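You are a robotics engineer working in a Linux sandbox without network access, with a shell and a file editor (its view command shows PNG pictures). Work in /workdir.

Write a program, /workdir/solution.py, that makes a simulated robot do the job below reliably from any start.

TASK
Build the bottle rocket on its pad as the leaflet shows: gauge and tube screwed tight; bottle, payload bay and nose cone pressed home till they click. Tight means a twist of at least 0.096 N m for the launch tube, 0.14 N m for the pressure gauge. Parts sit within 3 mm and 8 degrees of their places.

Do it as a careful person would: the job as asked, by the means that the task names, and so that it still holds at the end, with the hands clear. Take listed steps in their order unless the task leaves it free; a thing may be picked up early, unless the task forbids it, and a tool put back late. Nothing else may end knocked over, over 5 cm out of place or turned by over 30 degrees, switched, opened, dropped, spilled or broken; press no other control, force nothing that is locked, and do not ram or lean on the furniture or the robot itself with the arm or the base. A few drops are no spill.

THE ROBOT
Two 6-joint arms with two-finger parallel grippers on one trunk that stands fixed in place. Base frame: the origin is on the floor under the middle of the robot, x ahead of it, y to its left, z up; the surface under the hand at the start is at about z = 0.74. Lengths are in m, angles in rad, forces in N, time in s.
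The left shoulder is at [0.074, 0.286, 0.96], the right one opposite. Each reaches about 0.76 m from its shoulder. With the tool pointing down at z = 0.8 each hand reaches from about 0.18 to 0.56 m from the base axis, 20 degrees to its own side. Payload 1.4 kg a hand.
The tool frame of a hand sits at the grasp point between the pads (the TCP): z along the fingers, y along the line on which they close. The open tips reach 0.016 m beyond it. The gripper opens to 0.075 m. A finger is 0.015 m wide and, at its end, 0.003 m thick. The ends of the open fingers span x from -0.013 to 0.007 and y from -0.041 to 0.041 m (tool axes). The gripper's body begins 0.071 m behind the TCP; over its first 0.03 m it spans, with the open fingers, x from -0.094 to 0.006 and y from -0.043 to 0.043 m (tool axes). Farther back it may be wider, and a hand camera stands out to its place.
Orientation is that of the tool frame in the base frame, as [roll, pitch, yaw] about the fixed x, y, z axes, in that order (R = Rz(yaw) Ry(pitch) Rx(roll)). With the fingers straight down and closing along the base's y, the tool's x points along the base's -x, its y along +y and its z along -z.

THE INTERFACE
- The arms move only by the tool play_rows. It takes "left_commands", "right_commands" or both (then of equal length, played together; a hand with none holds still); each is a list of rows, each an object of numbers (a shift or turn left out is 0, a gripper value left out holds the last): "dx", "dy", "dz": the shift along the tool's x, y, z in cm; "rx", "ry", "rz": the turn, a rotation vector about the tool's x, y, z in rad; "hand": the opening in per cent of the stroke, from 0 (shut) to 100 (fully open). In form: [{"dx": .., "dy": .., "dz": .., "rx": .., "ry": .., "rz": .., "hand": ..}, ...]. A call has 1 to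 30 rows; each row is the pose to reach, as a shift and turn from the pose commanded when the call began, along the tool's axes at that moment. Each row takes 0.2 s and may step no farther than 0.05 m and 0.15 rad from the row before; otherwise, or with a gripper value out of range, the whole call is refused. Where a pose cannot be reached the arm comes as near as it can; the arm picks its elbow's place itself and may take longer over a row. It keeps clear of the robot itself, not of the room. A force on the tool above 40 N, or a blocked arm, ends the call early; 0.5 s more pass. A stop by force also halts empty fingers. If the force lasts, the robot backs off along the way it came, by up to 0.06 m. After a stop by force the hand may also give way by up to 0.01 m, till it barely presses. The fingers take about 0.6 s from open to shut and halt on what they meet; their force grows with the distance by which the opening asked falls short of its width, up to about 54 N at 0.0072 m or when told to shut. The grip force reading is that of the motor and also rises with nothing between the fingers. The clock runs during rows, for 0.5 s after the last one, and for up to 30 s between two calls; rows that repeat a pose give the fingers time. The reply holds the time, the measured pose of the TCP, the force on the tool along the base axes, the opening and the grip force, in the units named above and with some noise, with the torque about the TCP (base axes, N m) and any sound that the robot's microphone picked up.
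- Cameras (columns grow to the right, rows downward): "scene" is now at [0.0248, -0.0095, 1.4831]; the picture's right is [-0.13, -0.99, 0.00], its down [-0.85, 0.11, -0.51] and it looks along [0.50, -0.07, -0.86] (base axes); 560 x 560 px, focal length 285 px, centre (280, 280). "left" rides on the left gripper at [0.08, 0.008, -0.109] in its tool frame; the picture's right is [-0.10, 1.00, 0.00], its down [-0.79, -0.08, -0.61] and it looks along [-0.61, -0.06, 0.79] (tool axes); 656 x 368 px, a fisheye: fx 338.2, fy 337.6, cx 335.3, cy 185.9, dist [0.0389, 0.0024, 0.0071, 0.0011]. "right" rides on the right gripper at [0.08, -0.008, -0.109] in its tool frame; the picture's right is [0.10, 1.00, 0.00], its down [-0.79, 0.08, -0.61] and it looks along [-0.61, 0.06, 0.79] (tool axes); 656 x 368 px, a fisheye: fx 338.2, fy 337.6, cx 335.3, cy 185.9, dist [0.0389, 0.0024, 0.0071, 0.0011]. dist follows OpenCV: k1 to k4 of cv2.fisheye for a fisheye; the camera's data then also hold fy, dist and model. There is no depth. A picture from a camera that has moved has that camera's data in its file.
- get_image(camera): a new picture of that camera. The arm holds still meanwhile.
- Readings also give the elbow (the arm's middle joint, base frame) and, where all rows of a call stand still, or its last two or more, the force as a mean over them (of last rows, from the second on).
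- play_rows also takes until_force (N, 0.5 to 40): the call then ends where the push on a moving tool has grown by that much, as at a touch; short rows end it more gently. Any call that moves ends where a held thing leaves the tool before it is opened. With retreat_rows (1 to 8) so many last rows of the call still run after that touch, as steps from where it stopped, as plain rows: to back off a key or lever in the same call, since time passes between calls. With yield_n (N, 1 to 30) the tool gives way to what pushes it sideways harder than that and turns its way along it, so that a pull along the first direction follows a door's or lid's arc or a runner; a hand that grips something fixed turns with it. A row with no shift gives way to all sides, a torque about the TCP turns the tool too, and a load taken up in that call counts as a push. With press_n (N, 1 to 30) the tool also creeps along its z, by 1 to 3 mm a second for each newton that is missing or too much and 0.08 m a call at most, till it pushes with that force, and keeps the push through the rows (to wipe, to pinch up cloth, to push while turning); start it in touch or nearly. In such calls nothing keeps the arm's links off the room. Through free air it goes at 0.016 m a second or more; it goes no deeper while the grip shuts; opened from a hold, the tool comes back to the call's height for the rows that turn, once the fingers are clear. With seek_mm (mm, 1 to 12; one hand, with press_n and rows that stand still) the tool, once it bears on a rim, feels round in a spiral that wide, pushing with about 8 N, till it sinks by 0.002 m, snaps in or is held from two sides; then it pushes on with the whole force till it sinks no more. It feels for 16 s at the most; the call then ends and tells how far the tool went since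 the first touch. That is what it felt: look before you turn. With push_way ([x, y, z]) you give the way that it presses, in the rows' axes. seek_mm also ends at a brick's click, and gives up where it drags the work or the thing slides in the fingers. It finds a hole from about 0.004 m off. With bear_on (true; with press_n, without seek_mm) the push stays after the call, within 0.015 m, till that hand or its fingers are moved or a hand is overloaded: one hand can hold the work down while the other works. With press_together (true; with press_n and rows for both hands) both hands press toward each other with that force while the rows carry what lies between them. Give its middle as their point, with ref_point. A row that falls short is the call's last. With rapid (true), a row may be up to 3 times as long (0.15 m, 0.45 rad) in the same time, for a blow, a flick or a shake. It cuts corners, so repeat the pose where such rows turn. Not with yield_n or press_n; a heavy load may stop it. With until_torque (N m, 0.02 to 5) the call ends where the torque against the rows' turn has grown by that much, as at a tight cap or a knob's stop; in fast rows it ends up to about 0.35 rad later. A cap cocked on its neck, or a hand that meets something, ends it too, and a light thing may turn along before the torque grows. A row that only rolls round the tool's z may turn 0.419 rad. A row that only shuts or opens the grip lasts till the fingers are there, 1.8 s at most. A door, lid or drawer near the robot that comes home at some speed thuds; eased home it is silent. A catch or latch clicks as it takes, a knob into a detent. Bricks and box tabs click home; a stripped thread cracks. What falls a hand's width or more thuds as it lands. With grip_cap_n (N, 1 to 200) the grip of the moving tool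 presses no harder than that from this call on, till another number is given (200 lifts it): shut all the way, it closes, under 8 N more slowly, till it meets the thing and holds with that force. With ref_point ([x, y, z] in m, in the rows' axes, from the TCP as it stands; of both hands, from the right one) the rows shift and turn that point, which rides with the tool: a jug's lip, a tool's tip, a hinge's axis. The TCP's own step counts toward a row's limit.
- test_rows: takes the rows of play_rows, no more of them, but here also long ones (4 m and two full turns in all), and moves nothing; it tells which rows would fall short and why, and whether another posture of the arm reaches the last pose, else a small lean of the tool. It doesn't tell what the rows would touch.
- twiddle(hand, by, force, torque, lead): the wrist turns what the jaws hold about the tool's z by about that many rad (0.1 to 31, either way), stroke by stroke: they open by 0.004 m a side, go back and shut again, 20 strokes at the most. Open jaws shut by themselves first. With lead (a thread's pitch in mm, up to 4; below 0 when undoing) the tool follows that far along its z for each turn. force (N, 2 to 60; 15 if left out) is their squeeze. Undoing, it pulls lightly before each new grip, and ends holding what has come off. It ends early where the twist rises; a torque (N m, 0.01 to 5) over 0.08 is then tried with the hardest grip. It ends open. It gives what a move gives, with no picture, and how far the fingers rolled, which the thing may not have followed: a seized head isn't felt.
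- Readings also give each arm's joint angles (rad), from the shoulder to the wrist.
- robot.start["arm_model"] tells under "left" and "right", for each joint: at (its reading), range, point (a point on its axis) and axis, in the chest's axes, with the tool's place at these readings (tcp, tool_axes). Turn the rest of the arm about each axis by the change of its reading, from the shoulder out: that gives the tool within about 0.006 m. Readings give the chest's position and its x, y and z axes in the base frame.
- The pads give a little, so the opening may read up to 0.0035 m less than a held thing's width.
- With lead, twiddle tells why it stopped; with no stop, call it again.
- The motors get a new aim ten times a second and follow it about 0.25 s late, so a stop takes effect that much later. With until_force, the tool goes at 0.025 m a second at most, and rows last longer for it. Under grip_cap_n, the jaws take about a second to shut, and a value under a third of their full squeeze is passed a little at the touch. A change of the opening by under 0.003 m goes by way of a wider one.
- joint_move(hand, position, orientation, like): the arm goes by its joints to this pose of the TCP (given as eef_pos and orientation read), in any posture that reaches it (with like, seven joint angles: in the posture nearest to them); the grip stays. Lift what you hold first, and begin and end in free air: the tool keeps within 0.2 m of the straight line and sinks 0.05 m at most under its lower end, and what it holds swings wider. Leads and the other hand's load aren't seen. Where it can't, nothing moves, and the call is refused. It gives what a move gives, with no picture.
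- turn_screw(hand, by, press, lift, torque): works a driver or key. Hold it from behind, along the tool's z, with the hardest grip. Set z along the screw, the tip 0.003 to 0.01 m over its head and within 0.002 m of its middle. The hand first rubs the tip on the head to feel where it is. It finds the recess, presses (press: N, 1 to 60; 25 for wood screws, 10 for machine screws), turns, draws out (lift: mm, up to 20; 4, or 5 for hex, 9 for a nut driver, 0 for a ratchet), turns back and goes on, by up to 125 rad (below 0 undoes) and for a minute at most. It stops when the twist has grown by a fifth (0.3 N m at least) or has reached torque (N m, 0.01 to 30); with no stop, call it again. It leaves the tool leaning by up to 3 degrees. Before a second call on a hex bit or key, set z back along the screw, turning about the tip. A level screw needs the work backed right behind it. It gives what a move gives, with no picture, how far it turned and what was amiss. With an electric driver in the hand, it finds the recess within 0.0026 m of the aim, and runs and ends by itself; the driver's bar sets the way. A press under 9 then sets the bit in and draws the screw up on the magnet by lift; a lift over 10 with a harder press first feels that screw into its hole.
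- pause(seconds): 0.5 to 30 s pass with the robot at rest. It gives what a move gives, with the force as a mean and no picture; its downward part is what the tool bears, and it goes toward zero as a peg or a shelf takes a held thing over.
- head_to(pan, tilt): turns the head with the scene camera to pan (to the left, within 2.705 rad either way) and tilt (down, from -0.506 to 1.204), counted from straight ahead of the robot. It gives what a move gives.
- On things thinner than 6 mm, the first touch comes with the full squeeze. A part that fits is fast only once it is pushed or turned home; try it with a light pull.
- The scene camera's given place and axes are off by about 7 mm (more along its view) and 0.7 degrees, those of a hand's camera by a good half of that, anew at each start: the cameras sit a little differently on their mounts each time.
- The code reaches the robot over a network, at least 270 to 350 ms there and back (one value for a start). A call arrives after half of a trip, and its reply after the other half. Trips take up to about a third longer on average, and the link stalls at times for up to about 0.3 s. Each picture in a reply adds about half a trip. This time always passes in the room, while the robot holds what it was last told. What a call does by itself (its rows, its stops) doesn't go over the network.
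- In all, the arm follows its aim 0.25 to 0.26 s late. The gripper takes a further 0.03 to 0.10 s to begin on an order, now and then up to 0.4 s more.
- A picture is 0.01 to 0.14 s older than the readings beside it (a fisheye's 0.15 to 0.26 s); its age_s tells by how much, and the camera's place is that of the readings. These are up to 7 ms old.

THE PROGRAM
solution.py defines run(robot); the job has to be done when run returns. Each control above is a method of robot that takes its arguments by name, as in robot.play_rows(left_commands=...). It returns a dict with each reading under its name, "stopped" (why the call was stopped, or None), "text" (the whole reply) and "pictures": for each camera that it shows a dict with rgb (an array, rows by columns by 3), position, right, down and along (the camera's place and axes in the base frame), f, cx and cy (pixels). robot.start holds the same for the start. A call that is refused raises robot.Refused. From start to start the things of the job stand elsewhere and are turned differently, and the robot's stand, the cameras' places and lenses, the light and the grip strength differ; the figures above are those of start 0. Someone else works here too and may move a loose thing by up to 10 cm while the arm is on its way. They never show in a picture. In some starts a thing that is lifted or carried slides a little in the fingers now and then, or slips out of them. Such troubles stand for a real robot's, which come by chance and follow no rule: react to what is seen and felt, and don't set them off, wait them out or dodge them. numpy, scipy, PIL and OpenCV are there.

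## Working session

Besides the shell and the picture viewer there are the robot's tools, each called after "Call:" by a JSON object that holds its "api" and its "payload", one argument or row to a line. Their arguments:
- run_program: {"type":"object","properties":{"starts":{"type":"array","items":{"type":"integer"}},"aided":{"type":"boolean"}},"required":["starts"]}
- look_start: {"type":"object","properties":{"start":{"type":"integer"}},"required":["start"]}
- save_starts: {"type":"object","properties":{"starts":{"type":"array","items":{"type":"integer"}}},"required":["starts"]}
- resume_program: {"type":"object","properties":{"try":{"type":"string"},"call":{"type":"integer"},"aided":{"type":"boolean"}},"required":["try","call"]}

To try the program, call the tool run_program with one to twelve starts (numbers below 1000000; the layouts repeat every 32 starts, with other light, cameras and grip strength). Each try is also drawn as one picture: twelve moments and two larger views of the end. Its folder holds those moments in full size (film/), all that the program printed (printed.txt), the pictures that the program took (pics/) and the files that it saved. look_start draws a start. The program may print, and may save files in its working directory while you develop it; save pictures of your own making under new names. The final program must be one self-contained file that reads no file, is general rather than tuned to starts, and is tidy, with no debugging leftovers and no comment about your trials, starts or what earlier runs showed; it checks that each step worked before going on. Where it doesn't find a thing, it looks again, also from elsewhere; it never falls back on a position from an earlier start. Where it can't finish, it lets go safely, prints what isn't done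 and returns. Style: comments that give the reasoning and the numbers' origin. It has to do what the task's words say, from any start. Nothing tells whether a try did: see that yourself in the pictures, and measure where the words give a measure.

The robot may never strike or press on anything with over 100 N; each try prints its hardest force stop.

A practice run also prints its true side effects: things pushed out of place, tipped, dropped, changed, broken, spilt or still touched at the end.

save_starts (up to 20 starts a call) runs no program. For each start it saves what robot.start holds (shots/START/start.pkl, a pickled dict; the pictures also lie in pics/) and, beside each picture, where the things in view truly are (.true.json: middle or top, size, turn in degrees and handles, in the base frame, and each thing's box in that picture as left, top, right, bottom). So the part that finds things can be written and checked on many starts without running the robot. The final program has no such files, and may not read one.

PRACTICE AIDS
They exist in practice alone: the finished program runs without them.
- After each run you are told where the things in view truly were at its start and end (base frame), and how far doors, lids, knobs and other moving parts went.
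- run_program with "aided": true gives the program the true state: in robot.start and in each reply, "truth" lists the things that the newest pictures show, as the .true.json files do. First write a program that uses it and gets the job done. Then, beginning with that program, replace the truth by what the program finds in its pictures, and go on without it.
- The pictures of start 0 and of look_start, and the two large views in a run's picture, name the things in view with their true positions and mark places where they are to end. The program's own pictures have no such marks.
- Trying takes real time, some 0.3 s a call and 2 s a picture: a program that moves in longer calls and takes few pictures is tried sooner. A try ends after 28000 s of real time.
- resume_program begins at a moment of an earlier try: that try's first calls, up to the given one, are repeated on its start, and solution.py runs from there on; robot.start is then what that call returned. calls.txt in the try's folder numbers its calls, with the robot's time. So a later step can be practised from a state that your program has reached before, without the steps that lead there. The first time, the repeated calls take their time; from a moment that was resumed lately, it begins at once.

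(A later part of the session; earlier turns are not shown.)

Call:
{"api": "run_program", "payload": {
  "starts": [163,165,187,131,132,148,129,133,156,161,169,162],
  "aided": true
}}

```text
start 163: the program ran to its end; ended at 376 s after 216 calls; force stops 0; side effects: br seal is still touched; picture: runs/059_start163/film.png
truly, at the start (base frame, m): launch pad middle [0.477, -0.017, 0.761], turned 159.0 degrees; neck seal middle [0.275, 0.134, 0.744], turned -58.0 degrees; release collar middle [0.26, 0.017, 0.763], turned -67.0 degrees; fin can middle [0.27, 0.224, 0.771], turned 106.0 degrees; rocket fin middle [0.346, -0.251, 0.778], turned -60.0 degrees; rocket fin middle [0.382, -0.23, 0.778], turned -60.0 degrees; rocket fin middle [0.418, -0.209, 0.778], turned -60.0 degrees; rocket fin middle [0.455, -0.188, 0.778], turned -60.0 degrees; ballast weight middle [0.569, -0.274, 0.749], turned 126.0 degrees; rolled parachute middle [0.501, -0.332, 0.757], turned 92.0 degrees; launch tube middle [0.38, 0.163, 0.793], turned -105.0 degrees; rocket bottle middle [0.451, 0.21, 0.809], turned -32.0 degrees; payload bay middle [0.554, -0.181, 0.756], turned -105.0 degrees; nose cone middle [0.259, -0.247, 0.786], turned -101.0 degrees; pressure gauge middle [0.527, 0.37, 0.754], turned 7.0 degrees; fin holder middle [0.399, -0.218, 0.747], turned -60.0 degrees
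truly, at the end (base frame, m): launch pad middle [0.477, -0.017, 0.761], turned 159.0 degrees; neck seal middle [0.327, 0.103, 0.775], turned -49.0 degrees; release collar middle [0.26, 0.017, 0.763], turned -67.0 degrees; fin can middle [0.27, 0.224, 0.771], turned 106.0 degrees; ballast weight middle [0.569, -0.274, 0.749], turned 126.0 degrees; launch tube middle [0.38, 0.163, 0.793], turned -105.0 degrees; rocket bottle middle [0.451, 0.21, 0.809], turned -32.0 degrees; payload bay middle [0.554, -0.181, 0.756], turned -105.0 degrees; nose cone middle [0.259, -0.247, 0.786], turned -101.0 degrees; pressure gauge middle [0.527, 0.37, 0.754], turned 7.0 degrees; bottle holder middle [0.394, 0.212, 0.751], turned -105.0 degrees; fin holder middle [0.399, -0.218, 0.747], turned -60.0 degrees
44 x4.3 t40 (3.7,13.3)>(4.1,13.7); 67 x7.7 t40 (6.4,11.7)>(6.6,11.6); 91 x2.3 t40 (2.2,14.5) !t arm was stopped ! has moved; 102 seek seal; 127 x4.3 t30 (3.9,13.2)>(3.8,13.4); 149 x7.7 t30 (8.3,10.8)>(8.1,11.5); 172 x2.3 t30 (1.4,14.0) ! is no longer bet; 180 seek seal ! has moved; 212 x4.3 t40 (4.2,13.0); END Enough() | cpu 47 real 9 min

start 165: the program ran to its end; ended at 333 s after 216 calls; force stops 0; side effects: none; picture: runs/059_start165/film.png
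truly, at the start (base frame, m): launch pad middle [0.493, 0.07, 0.761], turned -9.0 degrees; neck seal middle [0.393, 0.256, 0.744], turned 21.0 degrees; release collar middle [0.717, 0.167, 0.763], turned 113.0 degrees; fin can middle [0.417, 0.355, 0.771], turned 90.0 degrees; rocket fin middle [0.381, -0.148, 0.778], turned -114.0 degrees; rocket fin middle [0.42, -0.165, 0.778], turned -114.0 degrees; rocket fin middle [0.458, -0.182, 0.778], turned -114.0 degrees; rocket fin middle [0.497, -0.199, 0.778], turned -114.0 degrees; ballast weight middle [0.359, -0.311, 0.749], turned -116.0 degrees; rolled parachute middle [0.693, 0.06, 0.757], turned -80.0 degrees; launch tube middle [0.58, 0.305, 0.793], turned -94.0 degrees; rocket bottle middle [0.572, 0.212, 0.809], turned -70.0 degrees; payload bay middle [0.598, -0.36, 0.756], turned 7.0 degrees; nose cone middle [0.641, -0.26, 0.786], turned -102.0 degrees; pressure gauge middle [0.492, 0.496, 0.754], turned -99.0 degrees; bottle holder middle [0.584, 0.354, 0.751], turned -94.0 degrees
truly, at the end (base frame, m): launch pad middle [0.493, 0.07, 0.761], turned -9.0 degrees; neck seal middle [0.394, 0.254, 0.744], turned 23.0 degrees; release collar middle [0.717, 0.167, 0.763], turned 113.0 degrees; fin can middle [0.417, 0.355, 0.771], turned 90.0 degrees; rocket fin middle [0.381, -0.148, 0.778], turned -114.0 degrees; rocket fin middle [0.42, -0.165, 0.778], turned -114.0 degrees; rocket fin middle [0.458, -0.182, 0.778], turned -114.0 degrees; rocket fin middle [0.497, -0.199, 0.778], turned -114.0 degrees; ballast weight middle [0.359, -0.311, 0.749], turned -116.0 degrees; rolled parachute middle [0.693, 0.06, 0.757], turned -80.0 degrees; launch tube middle [0.58, 0.305, 0.793], turned -94.0 degrees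; rocket bottle middle [0.572, 0.212, 0.809], turned -70.0 degrees; payload bay middle [0.598, -0.36, 0.756], turned 7.0 degrees; nose cone middle [0.641, -0.26, 0.786], turned -102.0 degrees; bottle holder middle [0.584, 0.354, 0.751], turned -94.0 degrees; fin holder middle [0.44, -0.171, 0.747], turned -114.0 degrees
42 x4.3 t40 (4.5,13.4)>(4.3,13.9); 64 x7.7 t40 (7.9,11.8)>(7.3,12.2); 86 x2.3 t40 (3.6,14.8)>(3.6,15.6); 109 x6.0 t40 (6.8,12.2)>(6.7,12.8); 130 x4.3 t30 (3.1,13.6)>(3.5,14.9); 154 x7.7 t30 (8.3,12.1)>(7.8,12.3); 179 x2.3 t30 (2.8,14.6)>(2.6,15.1); 205 x6.0 t30 (6.6,12.2)>(7.9,18.4); END Enough() | cpu 39 real 9 min

start 187: the program ran to its end; ended at 353 s after 216 calls; force stops 0; side effects: none; picture: runs/059_start187/film.png
truly, at the start (base frame, m): launch pad middle [0.406, -0.078, 0.761], turned -1.0 degrees; neck seal middle [0.594, -0.024, 0.744], turned -53.0 degrees; release collar middle [0.745, 0.137, 0.763], turned 179.0 degrees; fin can middle [0.333, 0.271, 0.771], turned -65.0 degrees; rocket fin middle [0.392, -0.234, 0.778], turned -105.0 degrees; rocket fin middle [0.433, -0.245, 0.778], turned -105.0 degrees; rocket fin middle [0.474, -0.255, 0.778], turned -105.0 degrees; rocket fin middle [0.514, -0.266, 0.778], turned -105.0 degrees; ballast weight middle [0.42, -0.379, 0.749], turned 5.0 degrees; rolled parachute middle [0.307, -0.292, 0.757], turned -115.0 degrees; launch tube middle [0.451, 0.054, 0.793], turned -112.0 degrees; rocket bottle middle [0.652, 0.054, 0.809], turned -130.0 degrees; payload bay middle [0.598, -0.244, 0.756], turned -30.0 degrees; nose cone middle [0.63, -0.134, 0.786], turned -14.0 degrees; pressure gauge middle [0.47, 0.335, 0.754], turned 66.0 degrees; fin holder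 middle [0.454, -0.248, 0.747], turned -105.0 degrees
truly, at the end (base frame, m): launch pad middle [0.406, -0.078, 0.761], turned -1.0 degrees; neck seal middle [0.58, -0.021, 0.744], turned -45.0 degrees; release collar middle [0.745, 0.137, 0.763], turned 179.0 degrees; fin can middle [0.333, 0.271, 0.771], turned -65.0 degrees; rocket fin middle [0.392, -0.234, 0.778], turned -105.0 degrees; rocket fin middle [0.474, -0.255, 0.778], turned -105.0 degrees; rocket fin middle [0.514, -0.266, 0.778], turned -105.0 degrees; ballast weight middle [0.42, -0.379, 0.749], turned 5.0 degrees; rolled parachute middle [0.307, -0.292, 0.757], turned -115.0 degrees; launch tube middle [0.451, 0.054, 0.793], turned -112.0 degrees; rocket bottle middle [0.652, 0.054, 0.809], turned -130.0 degrees; payload bay middle [0.598, -0.244, 0.756], turned -30.0 degrees; nose cone middle [0.63, -0.134, 0.786], turned -14.0 degrees; pressure gauge middle [0.47, 0.335, 0.754], turned 66.0 degrees; bottle holder middle [0.47, 0.1, 0.751], turned -112.0 degrees; fin holder middle [0.454, -0.248, 0.747], turned -105.0 degrees
38 x4.3 t30 (5.8,13.2)>(6.4,14.3) !he right arm's re ! has moved; 53 seek seal; 72 x2.3 t30 (2.7,15.2) ! is no longer bet; 96 x6.0 t30 (7.5,12.2)>(8.3,13.5); 122 x4.3 t40 (5.2,12.9)>(5.4,13.9); 148 x7.7 t40 (7.2,12.1)>(8.4,14.1); 171 x2.3 t40 (3.0,14.0)>(5.0,16.8); 196 x6.0 t40 (6.3,12.5)>(6.3,13.1); END Enough() | cpu 39 real 9 min

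start 131: the program ran to its end; ended at 350 s after 216 calls; force stops 0; side effects: none; picture: runs/059_start131/film.png
truly, at the start (base frame, m): launch pad middle [0.477, -0.017, 0.761], turned 159.0 degrees; neck seal middle [0.275, 0.134, 0.744], turned -58.0 degrees; release collar middle [0.26, 0.017, 0.763], turned -67.0 degrees; fin can middle [0.27, 0.224, 0.771], turned 106.0 degrees; rocket fin middle [0.346, -0.251, 0.778], turned -60.0 degrees; rocket fin middle [0.382, -0.23, 0.778], turned -60.0 degrees; rocket fin middle [0.418, -0.209, 0.778], turned -60.0 degrees; rocket fin middle [0.455, -0.188, 0.778], turned -60.0 degrees; ballast weight middle [0.569, -0.274, 0.749], turned 126.0 degrees; rolled parachute middle [0.501, -0.332, 0.757], turned 92.0 degrees; launch tube middle [0.38, 0.163, 0.793], turned -105.0 degrees; rocket bottle middle [0.451, 0.21, 0.809], turned -32.0 degrees; payload bay middle [0.554, -0.181, 0.756], turned -105.0 degrees; nose cone middle [0.259, -0.247, 0.786], turned -101.0 degrees; pressure gauge middle [0.527, 0.37, 0.754], turned 7.0 degrees; fin holder middle [0.399, -0.218, 0.747], turned -60.0 degrees
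truly, at the end (base frame, m): launch pad middle [0.477, -0.017, 0.761], turned 159.0 degrees; neck seal middle [0.27, 0.132, 0.744], turned -55.0 degrees; release collar middle [0.26, 0.017, 0.763], turned -67.0 degrees; fin can middle [0.27, 0.224, 0.771], turned 106.0 degrees; rocket fin middle [0.382, -0.23, 0.778], turned -60.0 degrees; ballast weight middle [0.569, -0.274, 0.749], turned 126.0 degrees; rolled parachute middle [0.501, -0.332, 0.757], turned 92.0 degrees; launch tube middle [0.38, 0.163, 0.793], turned -105.0 degrees; rocket bottle middle [0.451, 0.21, 0.809], turned -32.0 degrees; payload bay middle [0.554, -0.181, 0.756], turned -105.0 degrees; nose cone middle [0.259, -0.247, 0.786], turned -101.0 degrees; pressure gauge middle [0.527, 0.37, 0.754], turned 7.0 degrees; bottle holder middle [0.394, 0.212, 0.751], turned -105.0 degrees
45 x7.7 t40 (10.6,11.4)>(9.9,11.7); 69 x2.3 t40 (4.2,14.0)>(6.2,16.2); 93 x6.0 t40 (6.7,12.4) ! is no longer bet; 101 seek seal; 127 x4.3 t40 (4.6,13.0)>(4.5,13.3); 150 x7.7 t30 (8.7,11.5)>(8.2,11.8); 176 x2.3 t30 (2.7,14.5)>(2.7,15.8); 204 x6.0 t30 (7.9,12.0)>(8.1,13.2); END Enough() | cpu 41 real 9 min

start 132: the program ran to its end; ended at 346 s after 216 calls; force stops 0; side effects: none; picture: runs/059_start132/film.png
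truly, at the start (base frame, m): launch pad middle [0.406, 0.054, 0.761], turned -93.0 degrees; neck seal middle [0.559, -0.006, 0.744], turned 157.0 degrees; release collar middle [0.281, -0.129, 0.763], turned 116.0 degrees; fin can middle [0.268, 0.211, 0.771], turned -78.0 degrees; rocket fin middle [0.381, -0.229, 0.778], turned -58.0 degrees; rocket fin middle [0.417, -0.207, 0.778], turned -58.0 degrees; rocket fin middle [0.453, -0.185, 0.778], turned -58.0 degrees; rocket fin middle [0.488, -0.163, 0.778], turned -58.0 degrees; ballast weight middle [0.247, -0.224, 0.749], turned -4.0 degrees; rolled parachute middle [0.366, -0.31, 0.757], turned -109.0 degrees; launch tube middle [0.546, 0.273, 0.793], turned -130.0 degrees; rocket bottle middle [0.406, 0.398, 0.809], turned 91.0 degrees; payload bay middle [0.578, -0.201, 0.756], turned -76.0 degrees; nose cone middle [0.355, -0.403, 0.786], turned 166.0 degrees; pressure gauge middle [0.319, 0.326, 0.754], turned 107.0 degrees; fin holder middle [0.433, -0.194, 0.747], turned -58.0 degrees
truly, at the end (base frame, m): launch pad middle [0.406, 0.054, 0.761], turned -93.0 degrees; neck seal middle [0.54, 0.011, 0.744], turned -162.0 degrees; release collar middle [0.281, -0.129, 0.763], turned 116.0 degrees; fin can middle [0.268, 0.211, 0.771], turned -78.0 degrees; rocket fin middle [0.381, -0.229, 0.778], turned -58.0 degrees; rocket fin middle [0.417, -0.207, 0.778], turned -58.0 degrees; rocket fin middle [0.453, -0.185, 0.778], turned -58.0 degrees; rocket fin middle [0.488, -0.163, 0.778], turned -58.0 degrees; ballast weight middle [0.247, -0.224, 0.749], turned -4.0 degrees; rolled parachute middle [0.366, -0.31, 0.757], turned -109.0 degrees; launch tube middle [0.546, 0.273, 0.793], turned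 -130.0 degrees; rocket bottle middle [0.406, 0.398, 0.809], turned 91.0 degrees; payload bay middle [0.578, -0.201, 0.756], turned -76.0 degrees; nose cone middle [0.355, -0.403, 0.786], turned 166.0 degrees; pressure gauge middle [0.319, 0.326, 0.754], turned 107.0 degrees; fin holder middle [0.433, -0.194, 0.747], turned -58.0 degrees
38 x2.3 t40 (2.9,14.1)>(3.5,15.1); 62 x6.0 t40 (6.2,12.6)>(5.9,13.2); 84 x4.3 t40 (4.3,13.5)>(4.2,14.3); 106 x7.7 t40 (9.0,11.5)>(8.0,11.8); 130 x2.3 t30 (2.5,14.1)>(5.4,20.8) ! has moved; 158 x4.3 t30 (5.2,14.7)>(5.0,14.8); 181 x7.7 t30 (8.5,11.4) ! is no longer bet; 187 seek seal; 204 x2.3 t40 (3.9,13.7)>(3.8,14.0); END Enough() | cpu 37 real 9 min

start 148: the program ran to its end; ended at 304 s after 216 calls; force stops 0; side effects: none; picture: runs/059_start148/film.png
truly, at the start (base frame, m): launch pad middle [0.505, -0.065, 0.761], turned -93.0 degrees; neck seal middle [0.664, 0.3, 0.744], turned -107.0 degrees; release collar middle [0.373, 0.084, 0.763], turned 5.0 degrees; fin can middle [0.409, 0.263, 0.771], turned -1.0 degrees; rocket fin middle [0.411, -0.259, 0.778], turned -88.0 degrees; rocket fin middle [0.453, -0.258, 0.778], turned -88.0 degrees; rocket fin middle [0.495, -0.257, 0.778], turned -88.0 degrees; rocket fin middle [0.537, -0.256, 0.778], turned -88.0 degrees; ballast weight middle [0.495, -0.351, 0.749], turned -16.0 degrees; rolled parachute middle [0.414, -0.449, 0.757], turned 32.0 degrees; launch tube middle [0.53, 0.206, 0.793], turned -87.0 degrees; rocket bottle middle [0.676, 0.034, 0.809], turned -92.0 degrees; payload bay middle [0.653, -0.046, 0.756], turned 166.0 degrees; nose cone middle [0.638, -0.423, 0.786], turned -149.0 degrees; pressure gauge middle [0.349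, -0.018, 0.754], turned 2.0 degrees; fin holder middle [0.474, -0.255, 0.747], turned -88.0 degrees
truly, at the end (base frame, m): launch pad middle [0.505, -0.065, 0.761], turned -93.0 degrees; neck seal middle [0.651, 0.29, 0.744], turned -103.0 degrees; release collar middle [0.373, 0.084, 0.763], turned 5.0 degrees; fin can middle [0.409, 0.263, 0.771], turned -1.0 degrees; rocket fin middle [0.411, -0.259, 0.778], turned -88.0 degrees; rocket fin middle [0.453, -0.258, 0.778], turned -88.0 degrees; rocket fin middle [0.495, -0.257, 0.778], turned -88.0 degrees; rocket fin middle [0.537, -0.256, 0.778], turned -88.0 degrees; ballast weight middle [0.495, -0.351, 0.749], turned -16.0 degrees; rolled parachute middle [0.414, -0.449, 0.757], turned 32.0 degrees; launch tube middle [0.53, 0.206, 0.793], turned -87.0 degrees; rocket bottle middle [0.676, 0.034, 0.809], turned -92.0 degrees; payload bay middle [0.653, -0.046, 0.756], turned 166.0 degrees; nose cone middle [0.638, -0.423, 0.786], turned -149.0 degrees; pressure gauge middle [0.349, -0.018, 0.754], turned 2.0 degrees; bottle holder middle [0.528, 0.256, 0.751], turned -87.0 degrees
40 x6.0 t40 (8.2,12.3)>(8.1,12.6) ! has moved; 72 x7.7 t40 (8.0,12.4)>(7.8,13.3); 100 x2.3 t40 (4.7,13.7)>(5.1,14.7); 124 x6.0 t30 (7.5,13.7)>(7.3,14.1); 150 x4.3 t30 (5.0,13.5)>(5.9,14.7); 176 x7.7 t30 (9.2,11.8)>(9.7,11.7); 200 x2.3 t30 (4.2,14.1)>(4.6,15.3); END Enough() | cpu 32 real 8 min

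start 129: the program ran to its end; ended at 352 s after 216 calls; force stops 0; side effects: none; picture: runs/059_start129/film.png
truly, at the start (base frame, m): launch pad middle [0.356, 0.011, 0.761], turned -7.0 degrees; neck seal middle [0.319, 0.14, 0.744], turned 143.0 degrees; release collar middle [0.312, 0.265, 0.763], turned -86.0 degrees; fin can middle [0.343, 0.421, 0.771], turned 103.0 degrees; rocket fin middle [0.256, -0.155, 0.778], turned -94.0 degrees; rocket fin middle [0.298, -0.158, 0.778], turned -94.0 degrees; rocket fin middle [0.34, -0.161, 0.778], turned -94.0 degrees; rocket fin middle [0.381, -0.164, 0.778], turned -94.0 degrees; ballast weight middle [0.204, -0.282, 0.749], turned -134.0 degrees; rolled parachute middle [0.184, -0.022, 0.757], turned -29.0 degrees; launch tube middle [0.497, 0.259, 0.793], turned -68.0 degrees; rocket bottle middle [0.599, 0.371, 0.809], turned 133.0 degrees; payload bay middle [0.461, -0.141, 0.756], turned 87.0 degrees; nose cone middle [0.343, -0.319, 0.786], turned -61.0 degrees; pressure gauge middle [0.452, 0.139, 0.754], turned -143.0 degrees; bottle holder middle [0.479, 0.306, 0.751], turned -68.0 degrees
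truly, at the end (base frame, m): launch pad middle [0.356, 0.011, 0.761], turned -7.0 degrees; neck seal middle [0.325, 0.121, 0.744], turned 135.0 degrees; release collar middle [0.312, 0.265, 0.763], turned -86.0 degrees; fin can middle [0.343, 0.421, 0.771], turned 103.0 degrees; rocket fin middle [0.256, -0.155, 0.778], turned -94.0 degrees; rocket fin middle [0.298, -0.158, 0.778], turned -94.0 degrees; ballast weight middle [0.204, -0.282, 0.749], turned -134.0 degrees; rolled parachute middle [0.184, -0.022, 0.757], turned -29.0 degrees; launch tube middle [0.497, 0.259, 0.793], turned -68.0 degrees; rocket bottle middle [0.599, 0.371, 0.809], turned 133.0 degrees; pressure gauge middle [0.452, 0.139, 0.754], turned -143.0 degrees; bottle holder middle [0.479, 0.306, 0.751], turned -68.0 degrees; fin holder middle [0.319, -0.157, 0.747], turned -94.0 degrees; leaflet middle [0.697, -0.091, 0.873], turned -88.0 degrees
41 x4.3 t40 (5.3,13.3) ! is no longer bet; 49 seek seal; 73 x7.7 t40 (8.6,12.6)>(7.8,13.0); 101 x2.3 t40 (3.4,15.0)>(4.7,17.1); 125 x6.0 t40 (7.3,11.5)>(7.2,12.1); 147 x4.3 t30 (5.3,13.4)>(5.8,14.7); 170 x7.7 t30 (8.6,12.0)>(8.9,12.7) ! has moved; 199 x6.0 t30 (7.0,12.8)>(6.0,20.5); END Enough() | cpu 49 real 9 min

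start 133: the program ran to its end; ended at 331 s after 216 calls; force stops 0; side effects: br seal is still touched; picture: runs/059_start133/film.png
truly, at the start (base frame, m): launch pad middle [0.493, 0.071, 0.761], turned -9.0 degrees; neck seal middle [0.393, 0.256, 0.744], turned 21.0 degrees; release collar middle [0.717, 0.167, 0.763], turned 113.0 degrees; fin can middle [0.417, 0.356, 0.771], turned 90.0 degrees; rocket fin middle [0.381, -0.148, 0.778], turned -114.0 degrees; rocket fin middle [0.42, -0.165, 0.778], turned -114.0 degrees; rocket fin middle [0.458, -0.182, 0.778], turned -114.0 degrees; rocket fin middle [0.497, -0.199, 0.778], turned -114.0 degrees; ballast weight middle [0.359, -0.311, 0.749], turned -116.0 degrees; rolled parachute middle [0.693, 0.06, 0.757], turned -80.0 degrees; launch tube middle [0.58, 0.305, 0.793], turned -94.0 degrees; rocket bottle middle [0.572, 0.213, 0.809], turned -70.0 degrees; payload bay middle [0.598, -0.359, 0.756], turned 7.0 degrees; nose cone middle [0.641, -0.26, 0.786], turned -102.0 degrees; pressure gauge middle [0.491, 0.496, 0.754], turned -99.0 degrees; fin holder middle [0.44, -0.171, 0.747], turned -114.0 degrees
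truly, at the end (base frame, m): launch pad middle [0.493, 0.071, 0.761], turned -9.0 degrees; neck seal middle [0.388, 0.257, 0.75], turned 26.0 degrees; release collar middle [0.717, 0.167, 0.763], turned 113.0 degrees; fin can middle [0.417, 0.356, 0.771], turned 90.0 degrees; rocket fin middle [0.381, -0.148, 0.778], turned -114.0 degrees; rocket fin middle [0.42, -0.165, 0.778], turned -114.0 degrees; rocket fin middle [0.458, -0.182, 0.778], turned -114.0 degrees; rocket fin middle [0.497, -0.199, 0.778], turned -114.0 degrees; ballast weight middle [0.359, -0.311, 0.749], turned -116.0 degrees; rolled parachute middle [0.693, 0.06, 0.757], turned -80.0 degrees; launch tube middle [0.58, 0.305, 0.793], turned -94.0 degrees; rocket bottle middle [0.572, 0.213, 0.809], turned -70.0 degrees; payload bay middle [0.598, -0.359, 0.756], turned 7.0 degrees; nose cone middle [0.641, -0.26, 0.786], turned -102.0 degrees; bottle holder middle [0.584, 0.355, 0.751], turned -94.0 degrees; fin holder middle [0.44, -0.171, 0.747], turned -114.0 degrees
40 x7.7 t30 (9.2,11.9)>(8.9,12.2); 63 x2.3 t30 (3.5,14.6)>(3.6,22.2); 86 x6.0 t30 (7.9,12.2)>(9.6,14.7); 110 x4.3 t30 (4.1,14.2)>(3.6,14.3) ! has moved; 134 x2.3 t40 (4.6,14.8)>(5.0,15.5); 160 x6.0 t40 (7.3,12.1)>(7.0,12.8); 186 x4.3 t40 (5.7,13.4)>(6.6,14.8); 209 x7.7 t30 (7.9,12.4)>(7.0,12.9); END Enough() | cpu 40 real 9 min

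start 156: the program ran to its end; ended at 336 s after 216 calls; force stops 0; side effects: none; picture: runs/059_start156/film.png
truly, at the start (base frame, m): launch pad middle [0.396, -0.047, 0.761], turned -11.0 degrees; neck seal middle [0.572, -0.021, 0.744], turned 6.0 degrees; release collar middle [0.228, 0.126, 0.763], turned -67.0 degrees; fin can middle [0.395, 0.367, 0.771], turned -74.0 degrees; rocket fin middle [0.289, -0.213, 0.778], turned -89.0 degrees; rocket fin middle [0.331, -0.213, 0.778], turned -89.0 degrees; rocket fin middle [0.373, -0.212, 0.778], turned -89.0 degrees; rocket fin middle [0.415, -0.212, 0.778], turned -89.0 degrees; ballast weight middle [0.215, 0.01, 0.749], turned -26.0 degrees; rolled parachute middle [0.217, -0.167, 0.757], turned -41.0 degrees; launch tube middle [0.576, 0.225, 0.793], turned -55.0 degrees; rocket bottle middle [0.236, 0.406, 0.809], turned 143.0 degrees; payload bay middle [0.386, 0.15, 0.756], turned 68.0 degrees; nose cone middle [0.462, -0.317, 0.786], turned 65.0 degrees; pressure gauge middle [0.318, 0.254, 0.754], turned -28.0 degrees; fin holder middle [0.352, -0.21, 0.747], turned -89.0 degrees
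truly, at the end (base frame, m): launch pad middle [0.396, -0.047, 0.761], turned -11.0 degrees; neck seal middle [0.557, -0.03, 0.744], turned 10.0 degrees; release collar middle [0.228, 0.126, 0.763], turned -67.0 degrees; fin can middle [0.395, 0.367, 0.771], turned -74.0 degrees; rocket fin middle [0.289, -0.213, 0.778], turned -89.0 degrees; rocket fin middle [0.331, -0.213, 0.778], turned -89.0 degrees; rocket fin middle [0.373, -0.212, 0.778], turned -89.0 degrees; rocket fin middle [0.415, -0.212, 0.778], turned -89.0 degrees; ballast weight middle [0.215, 0.01, 0.749], turned -26.0 degrees; rolled parachute middle [0.217, -0.167, 0.757], turned -41.0 degrees; launch tube middle [0.576, 0.225, 0.793], turned -55.0 degrees; rocket bottle middle [0.236, 0.406, 0.809], turned 143.0 degrees; payload bay middle [0.386, 0.15, 0.756], turned 68.0 degrees; nose cone middle [0.462, -0.317, 0.786], turned 65.0 degrees; pressure gauge middle [0.318, 0.254, 0.754], turned -28.0 degrees; fin holder middle [0.352, -0.21, 0.747], turned -89.0 degrees
41 x6.0 t30 (7.0,12.8)>(8.7,14.8); 63 x4.3 t30 (4.0,13.2)>(6.4,16.4); 92 x7.7 t30 (6.3,11.6)>(6.7,13.0) ! has moved; 122 x6.0 t40 (8.1,13.0)>(1.2,7.6) ! has moved; 149 x7.7 t40 (7.8,12.1)>(8.3,11.8); 174 x2.3 t40 (3.7,14.9)>(4.5,15.6); 197 x6.0 t30 (6.8,12.8)>(9.2,17.4); END Enough() | cpu 34 real 9 min

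start 161: the program ran to its end; ended at 357 s after 216 calls; force stops 0; side effects: none; picture: runs/059_start161/film.png
truly, at the start (base frame, m): launch pad middle [0.356, 0.011, 0.761], turned -7.0 degrees; neck seal middle [0.319, 0.14, 0.744], turned 143.0 degrees; release collar middle [0.312, 0.265, 0.763], turned -86.0 degrees; fin can middle [0.343, 0.421, 0.771], turned 103.0 degrees; rocket fin middle [0.256, -0.155, 0.778], turned -94.0 degrees; rocket fin middle [0.298, -0.158, 0.778], turned -94.0 degrees; rocket fin middle [0.34, -0.161, 0.778], turned -94.0 degrees; rocket fin middle [0.381, -0.164, 0.778], turned -94.0 degrees; ballast weight middle [0.204, -0.282, 0.749], turned -134.0 degrees; rolled parachute middle [0.184, -0.022, 0.757], turned -29.0 degrees; launch tube middle [0.497, 0.259, 0.793], turned -68.0 degrees; rocket bottle middle [0.599, 0.371, 0.809], turned 133.0 degrees; payload bay middle [0.461, -0.141, 0.756], turned 87.0 degrees; nose cone middle [0.343, -0.319, 0.786], turned -61.0 degrees; pressure gauge middle [0.452, 0.139, 0.754], turned -143.0 degrees; fin holder middle [0.319, -0.157, 0.747], turned -94.0 degrees
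truly, at the end (base frame, m): launch pad middle [0.356, 0.011, 0.761], turned -7.0 degrees; neck seal middle [0.318, 0.132, 0.744], turned 125.0 degrees; release collar middle [0.312, 0.265, 0.763], turned -86.0 degrees; fin can middle [0.343, 0.421, 0.771], turned 103.0 degrees; rocket fin middle [0.256, -0.155, 0.778], turned -94.0 degrees; rocket fin middle [0.298, -0.158, 0.778], turned -94.0 degrees; rocket fin middle [0.34, -0.161, 0.778], turned -94.0 degrees; rocket fin middle [0.381, -0.164, 0.778], turned -94.0 degrees; ballast weight middle [0.204, -0.282, 0.749], turned -134.0 degrees; rolled parachute middle [0.184, -0.022, 0.757], turned -29.0 degrees; launch tube middle [0.497, 0.259, 0.793], turned -68.0 degrees; rocket bottle middle [0.599, 0.371, 0.809], turned 133.0 degrees; payload bay middle [0.461, -0.141, 0.756], turned 87.0 degrees; nose cone middle [0.343, -0.319, 0.786], turned -61.0 degrees; pressure gauge middle [0.452, 0.139, 0.754], turned -143.0 degrees
40 x7.7 t30 (8.5,11.2)>(9.6,12.9); 62 x2.3 t30 (3.5,14.0)>(3.2,14.9); 85 x6.0 t30 (7.7,12.1)>(9.3,14.5); 109 x4.3 t30 (3.9,13.7)>(3.6,14.6); 131 x7.7 t40 (8.5,11.4)>(8.3,11.7); 153 x2.3 t40 (3.6,14.0) ! is no longer bet; 159 seek seal; 182 x6.0 t40 (7.1,12.4)>(7.4,13.4); 208 x4.3 t40 (2.9,14.5) ! is no longer bet; 214 seek seal; END Enough() | cpu 48 real 9 min

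start 169: the program ran to its end; ended at 382 s after 216 calls; force stops 0; side effects: none; picture: runs/059_start169/film.png
truly, at the start (base frame, m): launch pad middle [0.563, 0.011, 0.761], turned 11.0 degrees; neck seal middle [0.383, 0.072, 0.744], turned -26.0 degrees; release collar middle [0.518, 0.206, 0.763], turned 52.0 degrees; fin can middle [0.41, 0.257, 0.771], turned -174.0 degrees; rocket fin middle [0.379, -0.229, 0.778], turned -101.0 degrees; rocket fin middle [0.42, -0.238, 0.778], turned -101.0 degrees; rocket fin middle [0.461, -0.246, 0.778], turned -101.0 degrees; rocket fin middle [0.503, -0.254, 0.778], turned -101.0 degrees; ballast weight middle [0.572, -0.404, 0.749], turned -3.0 degrees; rolled parachute middle [0.573, -0.272, 0.757], turned -68.0 degrees; launch tube middle [0.656, 0.234, 0.793], turned -112.0 degrees; rocket bottle middle [0.509, 0.347, 0.809], turned -3.0 degrees; payload bay middle [0.485, -0.386, 0.756], turned 160.0 degrees; nose cone middle [0.581, -0.19, 0.786], turned 89.0 degrees; pressure gauge middle [0.42, 0.15, 0.754], turned -94.0 degrees; fin holder middle [0.441, -0.239, 0.747], turned -101.0 degrees
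truly, at the end (base frame, m): launch pad middle [0.563, 0.011, 0.761], turned 11.0 degrees; neck seal middle [0.372, 0.067, 0.772], turned -21.0 degrees; release collar middle [0.518, 0.206, 0.763], turned 52.0 degrees; fin can middle [0.41, 0.257, 0.771], turned -174.0 degrees; rocket fin middle [0.379, -0.229, 0.778], turned -101.0 degrees; rocket fin middle [0.42, -0.238, 0.778], turned -101.0 degrees; rocket fin middle [0.461, -0.246, 0.778], turned -101.0 degrees; rocket fin middle [0.503, -0.254, 0.778], turned -101.0 degrees; ballast weight middle [0.572, -0.404, 0.749], turned -3.0 degrees; rolled parachute middle [0.573, -0.272, 0.757], turned -68.0 degrees; launch tube middle [0.656, 0.234, 0.793], turned -112.0 degrees; rocket bottle middle [0.509, 0.347, 0.809], turned -3.0 degrees; payload bay middle [0.485, -0.386, 0.756], turned 160.0 degrees; nose cone middle [0.581, -0.19, 0.786], turned 89.0 degrees; pressure gauge middle [0.42, 0.15, 0.754], turned -94.0 degrees; fin holder middle [0.441, -0.239, 0.747], turned -101.0 degrees
44 x6.0 t40 (8.2,11.3) ! is no longer bet; 50 seek seal; 73 x4.3 t40 (5.2,13.6) ! is no longer bet; 105 x7.7 t40 (9.1,11.1) ! is no longer bet; 127 x2.3 t40 (3.6,14.9)>(3.3,15.5); 151 x6.0 t30 (7.6,12.6)>(8.5,13.9); 174 x4.3 t30 (5.5,13.8)>(5.9,14.8); 195 x7.7 t30 (11.5,11.7) ! is no longer bet; 199 seek seal; 215 x2.3 t30 (4.1,14.0); END Enough() | cpu 49 real 9 min

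start 162: the program ran to its end; ended at 370 s after 216 calls; force stops 0; side effects: none; picture: runs/059_start162/film.png
truly, at the start (base frame, m): launch pad middle [0.405, 0.109, 0.761], turned -86.0 degrees; neck seal middle [0.453, 0.283, 0.744], turned -124.0 degrees; release collar middle [0.585, 0.324, 0.763], turned 147.0 degrees; fin can middle [0.264, 0.22, 0.771], turned -78.0 degrees; rocket fin middle [0.282, -0.104, 0.778], turned -88.0 degrees; rocket fin middle [0.324, -0.103, 0.778], turned -88.0 degrees; rocket fin middle [0.366, -0.101, 0.778], turned -88.0 degrees; rocket fin middle [0.408, -0.099, 0.778], turned -88.0 degrees; ballast weight middle [0.493, -0.09, 0.749], turned 115.0 degrees; rolled parachute middle [0.512, -0.23, 0.757], turned -77.0 degrees; launch tube middle [0.418, 0.371, 0.793], turned -95.0 degrees; rocket bottle middle [0.325, 0.468, 0.809], turned -31.0 degrees; payload bay middle [0.269, 0.057, 0.756], turned -164.0 degrees; nose cone middle [0.579, 0.016, 0.786], turned -24.0 degrees; pressure gauge middle [0.546, 0.116, 0.754], turned 59.0 degrees; fin holder middle [0.345, -0.099, 0.747], turned -88.0 degrees
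truly, at the end (base frame, m): launch pad middle [0.405, 0.109, 0.761], turned -86.0 degrees; neck seal middle [0.446, 0.283, 0.744], turned -132.0 degrees; release collar middle [0.585, 0.324, 0.763], turned 147.0 degrees; fin can middle [0.264, 0.22, 0.771], turned -78.0 degrees; rocket fin middle [0.282, -0.104, 0.778], turned -88.0 degrees; rocket fin middle [0.324, -0.103, 0.778], turned -88.0 degrees; rocket fin middle [0.366, -0.101, 0.778], turned -88.0 degrees; rocket fin middle [0.408, -0.099, 0.778], turned -88.0 degrees; ballast weight middle [0.493, -0.09, 0.749], turned 115.0 degrees; rolled parachute middle [0.512, -0.23, 0.757], turned -77.0 degrees; launch tube middle [0.418, 0.371, 0.793], turned -95.0 degrees; rocket bottle middle [0.325, 0.468, 0.809], turned -31.0 degrees; payload bay middle [0.269, 0.057, 0.756], turned -164.0 degrees; nose cone middle [0.579, 0.016, 0.786], turned -24.0 degrees; pressure gauge middle [0.546, 0.116, 0.754], turned 59.0 degrees; fin holder middle [0.345, -0.099, 0.747], turned -88.0 degrees
41 x6.0 t30 (5.3,12.6)>(5.7,13.5) ! is not well betw; 68 seek seal; 101 x7.7 t30 (8.8,11.1)>(8.8,11.8); 124 x2.3 t30 (2.2,14.9)>(3.5,16.4); 146 x6.0 t40 (7.6,10.0)>(7.6,10.6); 172 x4.3 t40 (3.4,14.1)>(5.2,21.0); 198 x7.7 t40 (10.5,12.3) ! is no longer bet; 202 seek seal; END Enough() | cpu 49 real 9 min
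```

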